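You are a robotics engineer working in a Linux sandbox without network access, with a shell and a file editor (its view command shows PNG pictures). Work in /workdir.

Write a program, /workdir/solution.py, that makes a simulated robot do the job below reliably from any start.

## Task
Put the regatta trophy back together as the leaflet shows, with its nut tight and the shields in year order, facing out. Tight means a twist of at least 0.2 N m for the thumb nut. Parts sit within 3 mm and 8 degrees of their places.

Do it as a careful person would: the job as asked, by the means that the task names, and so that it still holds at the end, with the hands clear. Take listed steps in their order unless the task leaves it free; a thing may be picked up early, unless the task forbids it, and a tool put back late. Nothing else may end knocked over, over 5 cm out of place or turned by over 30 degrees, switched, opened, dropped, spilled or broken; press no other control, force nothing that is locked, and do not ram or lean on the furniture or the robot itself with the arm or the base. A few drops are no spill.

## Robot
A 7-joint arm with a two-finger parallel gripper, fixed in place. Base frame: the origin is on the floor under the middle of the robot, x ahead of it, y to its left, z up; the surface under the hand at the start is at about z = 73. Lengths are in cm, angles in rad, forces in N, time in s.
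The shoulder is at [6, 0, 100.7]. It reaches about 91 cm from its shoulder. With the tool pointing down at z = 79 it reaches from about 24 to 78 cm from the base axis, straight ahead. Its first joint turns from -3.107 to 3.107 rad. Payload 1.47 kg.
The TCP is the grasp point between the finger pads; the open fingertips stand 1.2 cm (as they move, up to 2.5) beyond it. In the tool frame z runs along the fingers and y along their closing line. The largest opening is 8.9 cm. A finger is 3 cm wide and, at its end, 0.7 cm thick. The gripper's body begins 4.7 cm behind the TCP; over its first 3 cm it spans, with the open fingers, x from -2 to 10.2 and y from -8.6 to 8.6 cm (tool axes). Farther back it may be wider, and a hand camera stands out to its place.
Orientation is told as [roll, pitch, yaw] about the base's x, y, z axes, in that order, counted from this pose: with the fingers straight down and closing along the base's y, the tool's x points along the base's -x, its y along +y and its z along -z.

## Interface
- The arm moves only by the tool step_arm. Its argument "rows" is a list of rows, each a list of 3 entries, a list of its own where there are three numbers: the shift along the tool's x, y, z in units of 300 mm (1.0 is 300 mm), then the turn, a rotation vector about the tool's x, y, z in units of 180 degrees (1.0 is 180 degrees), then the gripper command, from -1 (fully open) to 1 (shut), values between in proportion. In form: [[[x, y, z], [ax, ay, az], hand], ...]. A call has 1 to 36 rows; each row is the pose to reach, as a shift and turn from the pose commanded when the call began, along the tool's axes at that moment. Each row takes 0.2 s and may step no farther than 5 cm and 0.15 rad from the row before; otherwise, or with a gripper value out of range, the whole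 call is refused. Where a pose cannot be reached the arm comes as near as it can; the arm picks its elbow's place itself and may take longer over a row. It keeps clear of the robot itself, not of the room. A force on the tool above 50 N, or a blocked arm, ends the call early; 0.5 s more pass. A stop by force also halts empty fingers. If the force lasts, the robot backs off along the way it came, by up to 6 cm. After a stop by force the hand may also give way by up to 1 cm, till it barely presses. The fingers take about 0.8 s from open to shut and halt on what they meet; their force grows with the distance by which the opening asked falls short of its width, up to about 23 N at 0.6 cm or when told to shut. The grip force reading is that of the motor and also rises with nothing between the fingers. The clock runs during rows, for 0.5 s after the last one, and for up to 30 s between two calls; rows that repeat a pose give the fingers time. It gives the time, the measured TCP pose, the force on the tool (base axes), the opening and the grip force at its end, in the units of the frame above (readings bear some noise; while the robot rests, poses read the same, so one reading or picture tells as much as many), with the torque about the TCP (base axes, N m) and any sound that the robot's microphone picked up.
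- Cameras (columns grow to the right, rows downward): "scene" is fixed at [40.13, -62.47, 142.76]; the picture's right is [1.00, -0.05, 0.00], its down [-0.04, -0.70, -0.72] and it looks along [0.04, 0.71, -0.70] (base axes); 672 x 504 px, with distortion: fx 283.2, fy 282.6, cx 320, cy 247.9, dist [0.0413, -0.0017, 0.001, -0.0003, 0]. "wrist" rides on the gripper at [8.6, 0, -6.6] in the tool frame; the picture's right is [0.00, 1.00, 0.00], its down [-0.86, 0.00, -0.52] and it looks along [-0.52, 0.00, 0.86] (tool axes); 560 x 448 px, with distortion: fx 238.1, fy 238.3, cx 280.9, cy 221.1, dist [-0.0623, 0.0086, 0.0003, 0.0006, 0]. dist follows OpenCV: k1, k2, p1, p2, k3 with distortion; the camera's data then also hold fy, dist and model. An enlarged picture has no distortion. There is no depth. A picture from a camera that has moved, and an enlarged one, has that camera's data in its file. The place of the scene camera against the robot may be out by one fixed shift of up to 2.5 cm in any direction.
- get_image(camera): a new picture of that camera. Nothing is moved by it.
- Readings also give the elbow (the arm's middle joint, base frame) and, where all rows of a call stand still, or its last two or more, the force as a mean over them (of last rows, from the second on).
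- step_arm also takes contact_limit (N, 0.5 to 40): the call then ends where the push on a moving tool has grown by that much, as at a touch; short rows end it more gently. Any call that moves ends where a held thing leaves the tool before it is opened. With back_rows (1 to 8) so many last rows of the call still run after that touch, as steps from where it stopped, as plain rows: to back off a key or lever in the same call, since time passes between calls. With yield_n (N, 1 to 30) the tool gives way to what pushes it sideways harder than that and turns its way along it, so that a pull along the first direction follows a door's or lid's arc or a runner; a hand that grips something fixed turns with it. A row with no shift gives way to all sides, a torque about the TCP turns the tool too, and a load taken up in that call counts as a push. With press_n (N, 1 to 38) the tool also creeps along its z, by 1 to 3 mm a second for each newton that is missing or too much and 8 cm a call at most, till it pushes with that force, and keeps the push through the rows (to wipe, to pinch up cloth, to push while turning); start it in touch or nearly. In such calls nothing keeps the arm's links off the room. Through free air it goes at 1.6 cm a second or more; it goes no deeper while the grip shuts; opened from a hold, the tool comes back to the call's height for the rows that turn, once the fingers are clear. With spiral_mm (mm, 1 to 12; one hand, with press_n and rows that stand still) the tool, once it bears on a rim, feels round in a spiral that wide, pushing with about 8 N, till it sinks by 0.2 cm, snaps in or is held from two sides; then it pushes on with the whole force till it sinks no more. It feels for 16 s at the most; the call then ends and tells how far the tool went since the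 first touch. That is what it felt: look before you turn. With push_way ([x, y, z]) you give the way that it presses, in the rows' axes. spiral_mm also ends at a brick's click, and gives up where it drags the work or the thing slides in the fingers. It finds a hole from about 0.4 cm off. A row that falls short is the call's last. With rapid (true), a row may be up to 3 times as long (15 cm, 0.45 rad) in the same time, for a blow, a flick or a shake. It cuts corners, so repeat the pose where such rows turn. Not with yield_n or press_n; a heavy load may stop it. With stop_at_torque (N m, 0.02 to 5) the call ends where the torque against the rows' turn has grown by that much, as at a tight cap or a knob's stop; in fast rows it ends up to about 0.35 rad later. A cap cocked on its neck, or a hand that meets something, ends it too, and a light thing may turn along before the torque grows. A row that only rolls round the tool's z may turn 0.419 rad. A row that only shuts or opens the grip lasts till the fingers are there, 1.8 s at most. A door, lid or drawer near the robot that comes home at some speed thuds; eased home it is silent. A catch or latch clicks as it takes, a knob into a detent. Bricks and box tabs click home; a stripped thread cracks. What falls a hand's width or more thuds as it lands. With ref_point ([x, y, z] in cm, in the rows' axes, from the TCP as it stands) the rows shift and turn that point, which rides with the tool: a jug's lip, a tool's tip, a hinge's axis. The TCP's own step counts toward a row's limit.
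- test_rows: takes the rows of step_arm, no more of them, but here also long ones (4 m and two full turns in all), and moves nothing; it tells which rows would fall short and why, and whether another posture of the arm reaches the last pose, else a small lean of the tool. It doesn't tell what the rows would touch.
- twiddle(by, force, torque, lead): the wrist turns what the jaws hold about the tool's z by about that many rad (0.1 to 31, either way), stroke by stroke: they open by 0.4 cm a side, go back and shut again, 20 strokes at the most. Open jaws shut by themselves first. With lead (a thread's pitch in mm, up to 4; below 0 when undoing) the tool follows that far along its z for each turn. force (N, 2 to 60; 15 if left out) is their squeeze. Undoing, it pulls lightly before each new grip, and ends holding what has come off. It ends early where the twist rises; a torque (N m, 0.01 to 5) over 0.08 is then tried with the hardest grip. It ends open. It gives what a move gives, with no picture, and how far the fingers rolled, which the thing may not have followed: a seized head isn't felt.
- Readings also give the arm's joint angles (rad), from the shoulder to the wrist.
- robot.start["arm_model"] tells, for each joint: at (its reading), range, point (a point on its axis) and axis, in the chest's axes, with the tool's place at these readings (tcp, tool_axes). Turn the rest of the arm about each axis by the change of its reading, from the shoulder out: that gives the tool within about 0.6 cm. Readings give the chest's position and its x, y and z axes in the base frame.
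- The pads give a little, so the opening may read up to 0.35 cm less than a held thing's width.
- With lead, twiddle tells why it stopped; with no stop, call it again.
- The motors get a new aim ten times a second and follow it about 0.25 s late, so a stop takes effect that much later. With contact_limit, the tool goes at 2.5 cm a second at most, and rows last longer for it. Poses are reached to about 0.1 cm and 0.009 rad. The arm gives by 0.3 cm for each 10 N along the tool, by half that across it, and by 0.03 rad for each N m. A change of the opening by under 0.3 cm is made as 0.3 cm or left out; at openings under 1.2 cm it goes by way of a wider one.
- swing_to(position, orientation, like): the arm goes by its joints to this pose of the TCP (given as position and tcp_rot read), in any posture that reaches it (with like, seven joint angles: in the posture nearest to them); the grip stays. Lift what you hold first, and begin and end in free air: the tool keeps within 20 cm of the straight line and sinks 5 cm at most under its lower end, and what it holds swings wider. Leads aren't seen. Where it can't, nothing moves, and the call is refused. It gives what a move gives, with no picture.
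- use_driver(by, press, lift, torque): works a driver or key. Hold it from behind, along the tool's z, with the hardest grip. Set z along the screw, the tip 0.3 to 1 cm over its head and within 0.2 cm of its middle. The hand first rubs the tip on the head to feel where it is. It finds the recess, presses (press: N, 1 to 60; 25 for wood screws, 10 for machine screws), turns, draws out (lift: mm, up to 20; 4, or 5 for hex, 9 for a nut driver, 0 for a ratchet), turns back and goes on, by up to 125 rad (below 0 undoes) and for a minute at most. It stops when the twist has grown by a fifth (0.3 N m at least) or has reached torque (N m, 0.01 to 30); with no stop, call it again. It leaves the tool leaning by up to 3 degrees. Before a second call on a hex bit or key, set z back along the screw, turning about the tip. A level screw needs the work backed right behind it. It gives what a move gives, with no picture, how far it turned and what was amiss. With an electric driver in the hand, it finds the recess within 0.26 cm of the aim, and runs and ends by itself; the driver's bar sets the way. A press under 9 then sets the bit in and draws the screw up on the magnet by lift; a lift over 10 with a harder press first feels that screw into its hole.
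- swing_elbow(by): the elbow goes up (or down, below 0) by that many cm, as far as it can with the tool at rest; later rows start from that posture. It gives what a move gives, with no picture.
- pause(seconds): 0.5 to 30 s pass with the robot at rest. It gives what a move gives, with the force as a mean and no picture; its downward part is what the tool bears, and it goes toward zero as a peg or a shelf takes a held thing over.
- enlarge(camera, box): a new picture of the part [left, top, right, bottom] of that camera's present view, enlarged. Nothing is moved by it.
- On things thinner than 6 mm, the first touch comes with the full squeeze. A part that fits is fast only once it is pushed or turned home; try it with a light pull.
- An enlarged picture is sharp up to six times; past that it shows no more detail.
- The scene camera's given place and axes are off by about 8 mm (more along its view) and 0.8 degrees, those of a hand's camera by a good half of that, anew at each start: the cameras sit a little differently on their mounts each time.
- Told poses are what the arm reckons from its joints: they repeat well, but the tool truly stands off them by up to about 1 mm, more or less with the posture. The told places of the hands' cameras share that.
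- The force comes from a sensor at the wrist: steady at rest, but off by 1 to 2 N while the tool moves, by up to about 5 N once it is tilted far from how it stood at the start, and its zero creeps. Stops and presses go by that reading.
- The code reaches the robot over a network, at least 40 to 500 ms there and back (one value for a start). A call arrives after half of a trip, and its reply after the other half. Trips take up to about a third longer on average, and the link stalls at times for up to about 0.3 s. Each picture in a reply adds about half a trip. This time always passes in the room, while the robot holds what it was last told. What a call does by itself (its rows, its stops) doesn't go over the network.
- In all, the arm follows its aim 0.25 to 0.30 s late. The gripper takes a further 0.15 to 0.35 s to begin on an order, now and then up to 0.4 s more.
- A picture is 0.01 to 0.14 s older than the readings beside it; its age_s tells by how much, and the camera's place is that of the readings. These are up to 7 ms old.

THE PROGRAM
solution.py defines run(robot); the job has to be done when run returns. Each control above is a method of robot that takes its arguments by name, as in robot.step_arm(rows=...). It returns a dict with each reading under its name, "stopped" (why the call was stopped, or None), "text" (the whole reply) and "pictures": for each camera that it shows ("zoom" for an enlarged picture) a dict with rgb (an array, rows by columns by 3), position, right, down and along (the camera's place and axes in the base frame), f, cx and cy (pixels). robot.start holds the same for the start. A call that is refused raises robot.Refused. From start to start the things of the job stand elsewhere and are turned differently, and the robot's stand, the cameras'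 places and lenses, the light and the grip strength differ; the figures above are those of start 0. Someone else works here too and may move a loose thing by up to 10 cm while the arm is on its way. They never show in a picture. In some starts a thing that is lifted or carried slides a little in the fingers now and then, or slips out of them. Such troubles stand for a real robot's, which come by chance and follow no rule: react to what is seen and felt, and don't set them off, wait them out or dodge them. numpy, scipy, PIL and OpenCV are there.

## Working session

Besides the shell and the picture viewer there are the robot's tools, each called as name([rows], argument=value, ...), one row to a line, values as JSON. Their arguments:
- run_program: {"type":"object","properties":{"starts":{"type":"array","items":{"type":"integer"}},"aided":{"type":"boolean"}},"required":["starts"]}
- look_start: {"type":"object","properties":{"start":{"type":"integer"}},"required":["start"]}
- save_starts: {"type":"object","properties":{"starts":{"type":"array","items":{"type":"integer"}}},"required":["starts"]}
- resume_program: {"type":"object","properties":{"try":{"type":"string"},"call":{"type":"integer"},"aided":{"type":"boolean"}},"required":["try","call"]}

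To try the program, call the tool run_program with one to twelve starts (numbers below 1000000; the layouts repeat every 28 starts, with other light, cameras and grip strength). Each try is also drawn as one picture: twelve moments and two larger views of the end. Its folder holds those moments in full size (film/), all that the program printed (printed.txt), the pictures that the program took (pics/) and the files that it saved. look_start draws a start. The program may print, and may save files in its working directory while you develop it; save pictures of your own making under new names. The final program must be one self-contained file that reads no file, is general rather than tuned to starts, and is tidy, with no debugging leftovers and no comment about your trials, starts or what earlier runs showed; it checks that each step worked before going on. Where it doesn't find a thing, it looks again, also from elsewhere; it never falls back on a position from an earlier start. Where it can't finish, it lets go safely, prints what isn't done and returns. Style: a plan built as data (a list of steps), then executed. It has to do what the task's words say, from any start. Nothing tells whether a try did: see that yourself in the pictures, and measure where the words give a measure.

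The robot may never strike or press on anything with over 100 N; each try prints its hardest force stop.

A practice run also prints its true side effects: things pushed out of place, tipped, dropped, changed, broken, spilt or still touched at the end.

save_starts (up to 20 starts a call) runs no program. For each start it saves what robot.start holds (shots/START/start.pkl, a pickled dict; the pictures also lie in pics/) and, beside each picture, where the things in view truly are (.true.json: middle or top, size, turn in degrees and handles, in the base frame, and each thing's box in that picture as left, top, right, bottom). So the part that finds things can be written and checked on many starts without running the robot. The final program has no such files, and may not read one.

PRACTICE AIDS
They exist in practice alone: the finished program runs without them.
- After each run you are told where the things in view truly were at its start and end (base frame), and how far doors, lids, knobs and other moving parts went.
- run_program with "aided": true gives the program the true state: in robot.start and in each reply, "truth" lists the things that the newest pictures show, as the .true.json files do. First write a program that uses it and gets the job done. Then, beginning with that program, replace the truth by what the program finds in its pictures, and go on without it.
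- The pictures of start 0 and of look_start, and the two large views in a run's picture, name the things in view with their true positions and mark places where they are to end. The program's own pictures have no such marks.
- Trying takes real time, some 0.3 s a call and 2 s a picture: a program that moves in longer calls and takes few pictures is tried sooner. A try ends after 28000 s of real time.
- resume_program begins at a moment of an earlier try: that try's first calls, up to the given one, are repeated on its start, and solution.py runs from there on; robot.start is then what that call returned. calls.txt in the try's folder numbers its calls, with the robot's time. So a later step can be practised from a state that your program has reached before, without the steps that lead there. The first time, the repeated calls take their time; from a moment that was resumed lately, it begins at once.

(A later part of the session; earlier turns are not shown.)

```bash
cd /workdir && grep -c spiral runs/017_start*/printed.txt; for s in 14 1 2 8 13 3; do echo "== $s"; awk '/^bell foot c/{p=1} /^column c/{p=0} p' runs/018_start$s/printed.txt | cut -c1-190 | head -32; done
```

```text
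runs/017_start0/printed.txt:3
runs/017_start10/printed.txt:6
runs/017_start12/printed.txt:1
runs/017_start13/printed.txt:0
runs/017_start4/printed.txt:3
runs/017_start9/printed.txt:5
== 14
bell foot c 238 t 403.6 cpu 67
  grip w 4.6 lean 35 cost 0.63 rise 4.5 [ 1.4  0.9  0.   1.4 -0.8  0.5  1.3]
  056_conf_bell c 244 [0.91]  true-off [ 0.   0.1 -0.2]
  057_conf_bell c 247 [0.93]  true-off [ 0.   0.1 -0.2]
  058_held_bell c 250 [0.92] [-0.    0.    0.01] [-0.  -0.2  0.1] w4.56 true-off [ 0.   0.1 -0.1]
  spot plinth [0.  0.7 5.2] 1.0 short 0.0 lean 35 cost 0.95 rise 12.0 [ 0.6  0.2  0.   1.9  0.7  1.2 -2.1]
  059_conf_plinth c 256 [0.87]  true-off [ 0.1  0.  -0. ]
    step_arm c 257 [39.46, 37.62, 93.15] [-0.1, -0.2, 0.6] w 0.0  stopped in row 1: the held thing left the tool; the commanded pose is  ['heard: thud']
the bell foot has slipped out of the fingers; trying again
  060_rank_bell c 267 [0.9] [((0.9), 34.3, 44.0, 76.4, (1.0), None), ((0.74), 34.3, 44.0, 78.0, (-1.0), None), ((0.48), 38.1, 30.7, 78.7, (0.0), None)] true-off [0.1 0.1 0. ]
  061_rank_bell c 275 [0.63] [((0.83), 34.4, 44.0, 76.4, (1.0), None), ((0.64), 34.4, 44.0, 78.0, (-1.0), None), ((0.34), 36.8, 46.5, 78.7, (0.0), None)] true-off [0.  0.1 0. ]
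  single_out bell foot True [34.4 44.  76.6] [-0.  0.  1.]
bell foot c 275 t 473.2 cpu 77
  grip w 4.6 lean 35 cost 0.65 rise 4.5 [ 1.2  0.3  0.   2.2 -1.   0.7  2. ]
  062_conf_bell c 282 [0.91]  true-off [ 0.1  0.1 -0.2]
  063_conf_bell c 285 [0.92]  true-off [ 0.1  0.1 -0.2]
  064_held_bell c 288 [0.93] [ 0.03  0.   -0.03] [-0.1 -0.5 -0.3] w4.25 true-off [ 0.1  0.1 -0.2]
  spot plinth [0.  0.7 5.2] 1.0 short 0.0 lean 35 cost 0.84 rise 12.0 [ 0.6  0.2  0.   1.9  0.7  1.2 -2.1]
  065_conf_plinth c 294 [0.87]  true-off [ 0.1  0.  -0. ]
  066_held_bell c 297 [0.9] [ 0.02 -0.   -0.03] [-0.1 -0.3 -0.3] w4.25 true-off [-0.   0.1 -0.2]
  067_conf_plinth c 298 [0.9]  true-off [ 0.1  0.  -0. ]
   inserted [-0.04 -0.03  0.19] [-1.0, 0.1, 2.1]
  068_conf_bell c 304 [0.97, 0.85] [ 0.05 -0.    0.14] [-0.2  0.1  0.5] true-off [-0.   0.1 -0.2]
== 1
bell foot c 304 t 562.0 cpu 72
  grip w 4.6 lean 35 cost 0.65 rise 4.5 [ 1.1  0.1  0.   2.5 -1.2  0.6  2.2]
  063_conf_bell c 312 [0.86]  true-off [ 0.   0.1 -0.2]
  064_conf_bell c 315 [0.91]  true-off [ 0.1  0.1 -0.2]
    step_arm c 317 [32.75, 34.7, 80.71] [-0.3, 0.2, 0.6] w 3.31  stopped in row 6: the held thing left the tool; the commanded pose is  
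the bell foot has slipped out of the fingers; trying again
  065_rank_bell c 327 [0.8] [((0.8), 33.0, 35.0, 73.0, (1.0), None), ((0.67), 33.0, 35.0, 74.6, (-1.0), None), ((0.38), 42.7, 37.7, 78.7, (0.0), None)] true-off [0.2 0.  0. ]
  066_rank_bell c 336 [0.78] [((0.8), 33.1, 35.0, 73.0, (1.0), None), ((0.59), 33.1, 35.0, 74.6, (-1.0), None)] true-off [0.1 0.  0. ]
  single_out bell foot True [33.1 35.  73.1] [-0. -0.  1.]
bell foot c 336 t 629.4 cpu 82
  grip w 4.6 lean 35 cost 0.65 rise 4.5 [ 1.1  0.1  0.   2.5 -1.3  0.6  2.2]
  067_conf_bell c 344 [0.85]  true-off [ 0.1  0.1 -0.2]
  068_conf_bell c 347 [0.9]  true-off [ 0.1  0.  -0.2]
  069_held_bell c 350 [0.93] [ 0.06  0.02 -0.03] [-0.2 -0.1 -0.1] w4.32 true-off [ 0.1  0.  -0.2]
  spot plinth [0.  0.7 5.2] 1.0 short 0.0 lean 35 cost 1.17 rise 12.0 [ 1.   0.3  0.   1.9 -0.8  0.8  1.7]
  070_conf_plinth c 354 [0.81]  true-off [ 0.1  0.1 -0.1]
  071_held_bell c 357 [0.89] [ 0.07  0.02 -0.05] [-0.3  0.1 -0.2] w4.32 true-off [ 0.   0.  -0.2]
  072_conf_plinth c 358 [0.8]  true-off [ 0.2  0.1 -0.1]
   inserted [ 0.06 -0.05  0.27] [-0.6, -0.3, 3.9]
  073_conf_bell c 364 [0.91, 0.83] [ 0.06 -0.09  0.38] [-0.3 -0.2 -0.1] true-off [ 0.1  0.  -0.4]
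  074_conf_bell c 371 [0.88, 0.86] [ 0.03 -0.07  0.13] [-0.1 -0.4 -0.3] true-off [ 0.1  0.  -0.2]
== 2
bell foot c 256 t 459.4 cpu 66
  grip w 4.6 lean 35 cost 0.64 rise 4.5 [ 1.5  0.8  0.   1.5 -0.9  0.5  1.4]
  058_conf_bell c 262 [0.89]  true-off [ 0.1  0.1 -0.2]
  059_conf_bell c 265 [0.91]  true-off [ 0.1  0.1 -0.2]
    step_arm c 267 [17.79, 70.29, 78.49] [-0.5, -1.1, 1.1] w 2.48  stopped in row 3: the held thing left the tool; the commanded pose is  
the bell foot has slipped out of the fingers; trying again
  060_rank_bell c 277 [0.82] [((0.82), 18.6, 70.8, 73.0, (1.0), None), ((0.54), 5.3, 92.9, 75.3, (0.0), None), ((0.5), 6.6, 90.6, 75.3, (0.0), None)] true-off [0.1 0.1 0. ]
  061_rank_bell c 286 [0.43] [((0.83), 18.6, 70.8, 73.0, (1.0), None), ((0.5), 18.6, 70.7, 74.6, (-1.0), None)] true-off [0.1 0.1 0. ]
  single_out bell foot True [18.6 70.8 73.2] [0. 0. 1.]
bell foot c 286 t 524.1 cpu 74
  grip w 4.6 lean 35 cost 0.64 rise 4.5 [ 1.4  0.8  0.   1.5  0.9  0.4 -1.4]
  062_conf_bell c 293 [0.88]  true-off [ 0.1  0.1 -0.2]
  063_conf_bell c 296 [0.92]  true-off [ 0.1  0.1 -0.2]
  064_held_bell c 299 [0.91] [ 0.05 -0.03 -0.02] [ 0.1 -0.1  0.1] w4.33 true-off [ 0.1  0.  -0.2]
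  spot plinth [0.  0.7 5.2] 1.0 short 0.0 lean 35 cost 1.18 rise 12.0 [ 1.2  0.1  0.   2.1 -0.8  0.7  1.6]
  065_conf_plinth c 304 [0.82]  true-off [ 0.1  0.1 -0.1]
  066_held_bell c 307 [0.92] [ 0.06 -0.03 -0.03] [ 0.  -0.  -0.1] w4.33 true-off [ 0.1  0.  -0.3]
  067_conf_plinth c 308 [0.81]  true-off [ 0.1  0.1 -0.1]
   inserted [-0.07 -0.05  0.23] [0.0, -3.6, 4.5]
  068_conf_bell c 314 [0.94, 0.83] [-0.1  -0.02  0.27] [ 0.4  0.3 -0. ] true-off [ 0.1  0.1 -0.3]
  069_conf_bell c 321 [0.85, 0.84] [-0.1  -0.04  0.11] [0.1 0.5 0. ] true-off [ 0.1  0.1 -0.2]
== 8
bell foot c 248 t 433.5 cpu 62
  grip w 4.6 lean 35 cost 0.65 rise 4.5 [ 0.6  0.6  0.   1.9  1.   0.6 -1.8]
  057_conf_bell c 256 [0.93]  true-off [-0.  -0.  -0.2]
  058_conf_bell c 259 [0.93]  true-off [-0.  -0.  -0.2]
   MOVED bell foot [52.1, 40.8, 73.8] [52.5, 42.4, 73.8] 137.0 133.0 0 call 260
the bell foot is not between the fingers; trying again
  059_rank_bell c 271 [0.85] [((0.85), 52.6, 42.5, 73.0, (1.0), None), ((0.75), 52.6, 42.5, 74.6, (-1.0), None), ((0.54), 59.2, 32.3, 78.9, (0.0), None)] true-off [-0.1 -0.   0. ]
  060_rank_bell c 280 [0.81] [((0.88), 52.5, 42.5, 73.0, (1.0), None), ((0.62), 52.5, 42.5, 74.6, (-1.0), None)] true-off [-0. -0.  0.]
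  single_out bell foot True [52.5 42.5 73.1] [-0.  0.  1.]
bell foot c 280 t 495.7 cpu 69
  grip w 4.6 lean 35 cost 0.65 rise 4.5 [ 0.8  0.6  0.   1.9 -1.1  0.5  1.7]
  061_conf_bell c 288 [0.93]  true-off [ 0.  -0.  -0.2]
  062_conf_bell c 291 [0.91]  true-off [-0.  -0.  -0.2]
   MOVED bell foot [52.5, 42.5, 73.8] [52.9, 43.0, 74.2] 133.0 127.0 10 call 292
the bell foot is not between the fingers; trying again
   MOVED bell foot [52.9, 43.0, 74.2] [53.6, 45.2, 73.8] 127.0 135.0 0 call 293
  063_rank_bell c 303 [0.86] [((0.86), 53.6, 45.2, 73.0, (1.0), None), ((0.73), 53.6, 45.2, 74.6, (-1.0), None), ((0.56), 59.5, 32.3, 78.9, (0.0), None)] true-off [-0. -0.  0.]
  064_rank_bell c 312 [0.79] [((0.9), 53.6, 45.2, 73.0, (1.0), None), ((0.62), 53.6, 45.2, 74.6, (-1.0), None)] true-off [ 0. -0.  0.]
  single_out bell foot True [53.6 45.2 73.2] [-0.  0.  1.]
bell foot c 312 t 555.0 cpu 76
  grip w 4.6 lean 35 cost 0.64 rise 4.5 [ 0.8  0.6  0.   1.8 -1.   0.5  1.7]
  065_conf_bell c 320 [0.91]  true-off [ 0.1 -0.  -0.2]
  066_conf_bell c 323 [0.91]  true-off [ 0.  -0.  -0.2]
  067_held_bell c 326 [0.96] [-0.01  0.01 -0.12] [-0.1 -0.1 -0.1] w4.59 true-off [-0.  -0.  -0.3]
  spot plinth [0.  0.7 5.2] 1.0 short 0.0 lean 35 cost 0.93 rise 12.0 [ 0.6  0.4  0.   1.7 -0.7  1.   1.7]
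  068_conf_plinth c 330 [0.83]  true-off [-0.  -0.1 -0.1]
  069_held_bell c 333 [0.95] [-0.01  0.01 -0.11] [-0.1 -0.3 -0.1] w4.59 true-off [-0.  -0.1 -0.2]
  070_conf_plinth c 334 [0.83]  true-off [ 0.  -0.1 -0.1]
    step_arm c 337 [63.56, 22.91, 82.6] [-10.6, -2.9, 6.7] w 2.27  stopped in row 33: the force on the tool changed by as much as was ask 
the bell foot has slipped out of the fingers; trying again
  071_rank_bell c 347 [0.88, 0.76] [((0.93), 64.0, 22.6, 78.3, (1.0), 'plinth'), ((0.47), 72.8, 6.5, 79.0, (-1.0), None), ((0.45), 72.3, 7.4, 79.7, (0.0), None)] true-off [-0.  -0.  -0.1]
  072_rank_bell c 355 [0.86, 0.72] [((0.91), 64.0, 22.5, 78.4, (1.0), 'plinth'), ((-0.24), 63.9, 22.6, 80.4, (1.0), 'plinth')] true-off [-0.  -0.  -0.2]
== 13
bell foot c 252 t 398.2 cpu 64
    step_arm c 259 [31.86, 77.69, 77.4] [-0.8, -0.6, 1.7] w 0.0  stopped in row 24: the force on the tool changed by as much as was ask 
   MOVED bell foot [32.2, 78.3, 73.8] [28.2, 75.7, 73.8] -124.0 -124.0 0 call 260
    step_arm c 260 [27.75, 75.05, 77.42] [0.0, 1.4, 5.7] w 0.0 spiral  
  drag bell foot True
the bell foot had to be drawn into the open; trying again
  057_rank_bell c 271 [0.86] [((0.87), 28.2, 75.6, 73.0, (1.0), None), ((0.49), 28.2, 75.5, 74.6, (-1.0), None), ((0.38), 42.9, 81.2, 74.6, (-1.0), None)] true-off [-0.1 -0.   0. ]
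  058_rank_bell c 280 [0.47] [((0.86), 28.2, 75.6, 73.0, (1.0), None), ((0.23), 28.2, 75.5, 74.6, (-1.0), None)] true-off [-0.1  0.   0. ]
  single_out bell foot True [28.2 75.6 73.2] [-0.  0.  1.]
bell foot c 280 t 461.3 cpu 71
  grip w 4.6 lean 35 cost 0.64 rise 4.5 [ 1.4  1.2  0.   0.8 -0.7  0.9  1.4]
  059_conf_bell c 288 [0.9]  true-off [-0.1  0.  -0.2]
  060_conf_bell c 291 [0.94]  true-off [-0.1  0.  -0.2]
  061_held_bell c 294 [0.92] [ 0.15 -0.07  0.06] [-0.4  0.1 -0.9] w4.37 true-off [-0.   0.  -0.1]
  spot plinth [0.  0.7 5.2] 1.0 short 0.0 lean 35 cost 0.87 rise 12.0 [ 1.1  0.4  0.   1.7 -0.6  1.2  2. ]
  062_conf_plinth c 299 [0.82]  true-off [-0.1  0.  -0.1]
  063_held_bell c 302 [0.92] [ 0.15 -0.08  0.06] [-0.4  0.  -1. ] w4.37 true-off [-0.1  0.  -0.2]
  064_conf_plinth c 303 [0.85]  true-off [-0.1 -0.  -0.1]
   inserted [-0.03  0.    0.21] [-1.1, -1.4, 3.9]
  065_conf_bell c 309 [0.93, 0.85] [-0.04  0.    0.07] [-0.  -0.   0.6] true-off [-0.   0.  -0.2]
== 3
bell foot c 300 t 513.3 cpu 72
  drag bell foot False
no grip on the bell foot serves; trying again
bell foot c 301 t 516.1 cpu 73
  drag bell foot False
no grip on the bell foot serves; trying again
bell foot c 302 t 518.4 cpu 74
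  drag bell foot False
no grip on the bell foot serves; trying again
bell foot c 303 t 520.5 cpu 75
  drag bell foot False
no grip on the bell foot serves; trying again
bell foot c 304 t 522.6 cpu 76
  drag bell foot False
no grip on the bell foot serves; trying again
bell foot c 305 t 524.9 cpu 77
  drag bell foot False
no grip on the bell foot serves; trying again
bell foot c 306 t 527.2 cpu 78
  drag bell foot False
no grip on the bell foot serves; trying again
bell foot c 307 t 529.4 cpu 79
  drag bell foot False
no grip on the bell foot serves; trying again
bell foot c 308 t 531.8 cpu 80
  drag bell foot False
no grip on the bell foot serves; trying again
bell foot c 309 t 534.1 cpu 81
  drag bell foot False
no grip on the bell foot serves; trying again
Stopping: too many attempts to thread the bell foot have failed.
Not done: bell foot, column, sea disc, hull, thumb nut, rudder, mainsail, jib.
```

```bash
cd /workdir && for s in 14 1 9 7; do echo "== $s"; awk '/^mainsail c/{p=1} /^jib c/{p=0} p' runs/018_start$s/printed.txt | cut -c1-200 | head -28; done
```

```text
== 14
mainsail c 445 t 923.5 cpu 107
  grip w 0.3 lean -1 cost 0.04 rise 9.0 [0.5 0.4 0.  1.6 0.  1.2 1.1]
   centre [ 8.71  0.01 -6.8 ] bias [-0.09  0.1  -0.03]
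  104_conf_mainsail c 451 [0.66, 0.86] [ 0.04  0.03 -0.  ] [-0.2  1.7  0.8] true-off [0.1 0.2 0.1]
  105_conf_mainsail c 454 [0.78, 0.84] [ 0.02  0.04 -0.01] [-0.2  2.   0.5] true-off [0.1 0.1 0.1]
  106_held_mainsail c 457 [0.55] [0.   0.   0.02] [0.2 0.  0.2] w0.28 true-off [ 0.   0.1 -2.8]
  spot hull [-2.9  0.   2.6] 1.0 short 0.0 lean 1 cost 0.04 rise 9.0 [0.9 0.1 0.  1.7 0.  1.4 1.6]
  107_conf_plinth c 461 [0.76]  true-off [ 0.1  0.  -0. ]
    step_arm c 463 [38.85, 38.38, 100.96] [-1.2, -0.3, 0.2] w 0.28  stopped in row 11: the force on the tool changed by as much as was ask 
the hand did not get there: stopped in row 11: the force on the tool changed by as much as was asked; the commanded pose now lies on the row's line, as far along as the tool got; trying again
mainsail c 464 t 955.7 cpu 110
  spot hull [-2.9  0.   2.6] 1.0 short 0.0 lean 1 cost 0.04 rise 9.0 [ 0.9  0.1  0.   1.7 -0.   1.4  1.6]
  108_conf_plinth c 467 [0.77]  true-off [ 0.1  0.  -0. ]
    step_arm c 469 [38.83, 38.4, 100.97] [-0.9, -0.1, 0.1] w 0.28  stopped in row 11: the force on the tool changed by as much as was ask 
the hand did not get there: stopped in row 11: the force on the tool changed by as much as was asked; the commanded pose now lies on the row's line, as far along as the tool got; trying again
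mainsail c 470 t 965.0 cpu 111
  spot block [-8.2  2.9  4.4] 1.0 short 0.0 lean -2 cost 0.05 rise 9.0 [0.5 0.4 0.  1.6 0.  1.2 1.1]
  109_conf_block c 474 [0.87]  true-off [ 0.1  0.1 -0. ]
    step_arm c 476 [56.46, 27.52, 92.1] [-0.9, -0.1, 0.5] w 0.28  stopped in row 11: the force on the tool changed by as much as was ask 
the hand did not get there: stopped in row 11: the force on the tool changed by as much as was asked; the commanded pose now lies on the row's line, as far along as the tool got; trying again
mainsail c 477 t 975.1 cpu 112
  spot block [-8.2  2.9  4.4] 1.0 short 0.0 lean -2 cost 0.05 rise 9.0 [0.5 0.4 0.  1.6 0.  1.2 1. ]
  110_conf_block c 480 [0.87]  true-off [ 0.1  0.1 -0. ]
    step_arm c 482 [56.5, 27.54, 92.08] [-1.1, -0.1, 0.2] w 0.28  stopped in row 11: the force on the tool changed by as much as was ask 
the hand did not get there: stopped in row 11: the force on the tool changed by as much as was asked; the commanded pose now lies on the row's line, as far along as the tool got; trying again
mainsail c 483 t 983.1 cpu 112
  spot block [-8.2  2.9  4.4] 1.0 short 0.0 lean -2 cost 0.05 rise 9.0 [0.5 0.4 0.  1.6 0.  1.2 1. ]
  111_conf_block c 486 [0.87]  true-off [ 0.1  0.1 -0. ]
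== 1
mainsail c 512 t 1115.5 cpu 116
  grip w 0.3 lean 14 cost 0.27 rise 9.0 [ 0.5  0.9  0.   0.7 -0.2  1.4  1.3]
   centre [ 8.74 -0.01 -6.8 ] bias [-0.11  0.05 -0.02]
  110_conf_mainsail c 519 [0.79, 0.8] [-0.01 -0.01  0.  ] [-0.5 -0.9  0.7] true-off [ 0.3 -0.2 -0.1]
  111_conf_mainsail c 522 [0.71, 0.82] [-0.    0.03  0.  ] [-0.3 -0.8  0.5] true-off [ 0.3 -0.2 -0.1]
  112_held_mainsail c 525 [0.72] [0.01 0.01 0.  ] [-0.1  0.1  0.1] w0.53 true-off [ 0.3 -0.1 -0. ]
  spot hull [-2.9  0.   2.6] 1.0 short 0.0 lean 15 cost 0.3 rise 9.0 [ 0.7  0.5  0.   1.1  0.2  1.6 -1.9]
  113_conf_plinth c 530 [0.72]  true-off [ 0.1  0.  -0.1]
  114_held_mainsail c 533 [0.69] [-0.01  0.    0.  ] [-0.4  0.   0.5] w0.53 true-off [-0.2  0.1  0. ]
  115_conf_plinth c 534 [0.74]  true-off [ 0.2  0.  -0.1]
    step_arm c 537 [47.95, 41.79, 98.38] [-0.4, 0.6, 1.1] w 0.53  stopped in row 5: the force on the tool changed by as much as was aske 
    step_arm c 538 [48.03, 41.92, 98.29] [-1.0, 0.6, 6.1] w 0.53 spiral  
    step_arm c 539 [48.04, 41.93, 98.28] [-0.7, 0.4, 0.9] w 0.53  stopped in row 4: the force on the tool changed by as much as was aske 
    step_arm c 540 [48.28, 41.73, 98.21] [-0.9, 0.7, 5.6] w 0.53 spiral  
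    step_arm c 541 [48.32, 41.74, 98.21] [-0.5, 0.5, 0.5] w 0.53  stopped in row 4: the force on the tool changed by as much as was aske 
    step_arm c 542 [47.71, 42.0, 98.12] [-0.3, -0.2, 6.5] w 0.53 spiral  
   inserted [ 0.37 -0.1   1.85] [-0.3, -0.2, 6.5]
the mainsail does not go in; trying again
mainsail c 543 t 1224.8 cpu 122
  spot hull [-2.9  0.   2.6] 1.0 short 0.0 lean 16 cost 0.31 rise 9.0 [ 0.7  0.5  0.   1.1  0.2  1.6 -1.9]
  116_conf_plinth c 546 [0.74]  true-off [ 0.2  0.  -0.1]
  117_held_mainsail c 549 [0.72] [-0.01  0.   -0.01] [ 0.1 -0.1  0.2] w0.53 true-off [-0.   0.1  0.1]
  118_conf_plinth c 550 [0.73]  true-off [ 0.2 -0.  -0.1]
    step_arm c 553 [47.94, 41.68, 98.07] [-0.7, 0.4, -0.2] w 0.53  stopped in row 5: the force on the tool changed by as much as was aske 
    step_arm c 554 [47.98, 41.77, 95.83] [-1.5, -0.7, 6.9] w 0.53 spiral  
   inserted [-0.   -0.17 -0.37] [-1.1, 0.4, 2.8]
  119_conf_mainsail c 558 [0.72, 0.76] [ 0.05 -0.14  0.25] [ 0.  -0.6  0.4] true-off [-0.1  0.  -0.5]
  120_conf_mainsail c 566 [0.7, 0.81] [ 0.04  0.02 -0.27] [ 0.7  0.3 -0.3] true-off [0.  0.  0.1]
== 9
mainsail c 463 t 973.0 cpu 118
  grip w 0.3 lean 2 cost 0.06 rise 9.0 [ 0.7  0.1  0.   1.9  0.   1.1 -1.6]
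   centre [ 8.72 -0.01 -6.78] bias [-0.02 -0.04  0.  ]
  102_conf_mainsail c 469 [0.87, 0.88] [0.09 0.08 0.01] [-0.1  0.8 -0.1] true-off [ 0.  0. -0.]
  103_conf_mainsail c 472 [0.82, 0.89] [0.03 0.08 0.01] [-0.2  0.9 -0.9] true-off [ 0.1  0.  -0. ]
  104_held_mainsail c 475 [0.78] [-0.01 -0.01  0.  ] [ 0.  -0.2 -0.1] w0.29 true-off [ 0.1 -0.   0.1]
  spot hull [-2.9  0.   2.6] 1.0 short 0.0 lean 0 cost 0.03 rise 9.0 [ 1.2  0.1  0.   1.7 -0.   1.4 -1.1]
  105_conf_plinth c 479 [0.85]  true-off [ 0.  0. -0.]
  106_held_mainsail c 482 [0.81] [ 0.04 -0.01 -0.01] [ 0.1 -0.1 -0.1] w0.29 true-off [ 0.1 -0.  -0.4]
  107_conf_plinth c 483 [0.84]  true-off [ 0.   0.  -0.1]
    step_arm c 487 [25.02, 47.74, 96.31] [1.7, -0.7, 4.0] w 0.29 spiral  
    step_arm c 488 [25.06, 47.73, 96.31] [-0.6, 1.0, 0.0] w 0.29  stopped in row 3: the force on the tool changed by as much as was aske 
    step_arm c 489 [25.19, 47.63, 96.24] [-0.5, -0.8, 5.9] w 0.29 spiral  
   inserted [0.11 0.07 0.38] [-0.3, -2.4, 11.4]
  108_conf_mainsail c 494 [0.79, 0.85] [0.08 0.01 0.08] [-0.6 -0.1 -0.5] true-off [ 0.2 -0.1 -0.3]
== 7
mainsail c 445 t 858.3 cpu 100
  grip w 0.3 lean -1 cost 0.05 rise 9.0 [0.5 0.1 0.  1.9 0.  1.1 1.2]
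   centre [ 8.74 -0.01 -6.79] bias [-0.15  0.09  0.  ]
  102_conf_mainsail c 451 [0.72, 0.9] [-0.02  0.04  0.  ] [-0.  -1.1  0.5] true-off [ 0.3 -0.2 -0.1]
  103_conf_mainsail c 454 [0.73, 0.88] [ 0.02  0.03 -0.  ] [-0.   2.5  0.5] true-off [0.1 0.1 0.1]
the mainsail has shifted; trying again
mainsail c 455 t 876.4 cpu 103
  grip w 0.3 lean -4 cost 0.1 rise 9.0 [0.5 0.2 0.  1.8 0.1 1.2 1.2]
   centre [ 8.74 -0.01 -6.79] bias [-0.18  0.08 -0.01]
  104_conf_mainsail c 461 [0.73, 0.9] [ 0.01  0.02 -0.  ] [-0.1  2.6  0.6] true-off [0.1 0.  0.1]
  105_conf_mainsail c 464 [0.72, 0.88] [ 0.02  0.04 -0.  ] [-0.1  1.7  0.5] true-off [0.1 0.  0.1]
  106_held_mainsail c 467 [0.63] [-0.   -0.02 -0.02] [ 0.1  0.1 -0. ] w0.28 true-off [0.1 0.  0.1]
  spot hull [-2.9  0.   2.6] 1.0 short 0.0 lean -1 cost 0.05 rise 9.0 [0.9 0.1 0.  1.7 0.  1.4 1.7]
  107_conf_plinth c 471 [0.66]  true-off [ 0.1  0.  -0.1]
  108_held_mainsail c 474 [0.64] [ 0.   -0.01 -0.02] [ 0.   0.  -0.2] w0.28 true-off [0.1 0.  0.1]
  109_conf_plinth c 475 [0.8]  true-off [ 0.1  0.1 -0.1]
    step_arm c 477 [37.79, 40.65, 98.04] [-0.9, -0.1, 1.0] w 0.28  stopped in row 16: the force on the tool changed by as much as was ask 
    step_arm c 478 [37.82, 40.66, 95.85] [-0.6, 0.3, 1.6] w 0.28 spiral stopped in row 3: it sank and bears again, or is held from two sides;  
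   inserted [-0.2   0.02 -0.03] [-1.3, -0.2, -0.3]
   MOVED mainsail [38.5, 39.9, 92.1] [38.8, 39.5, 91.8] -45.0 -45.0 2 call 480
  110_conf_mainsail c 482 [0.78, 0.63] [0.04 0.   0.13] [ 0.5 -0.1  0.4] true-off [ 0.3 -0.1 -0.3]
```

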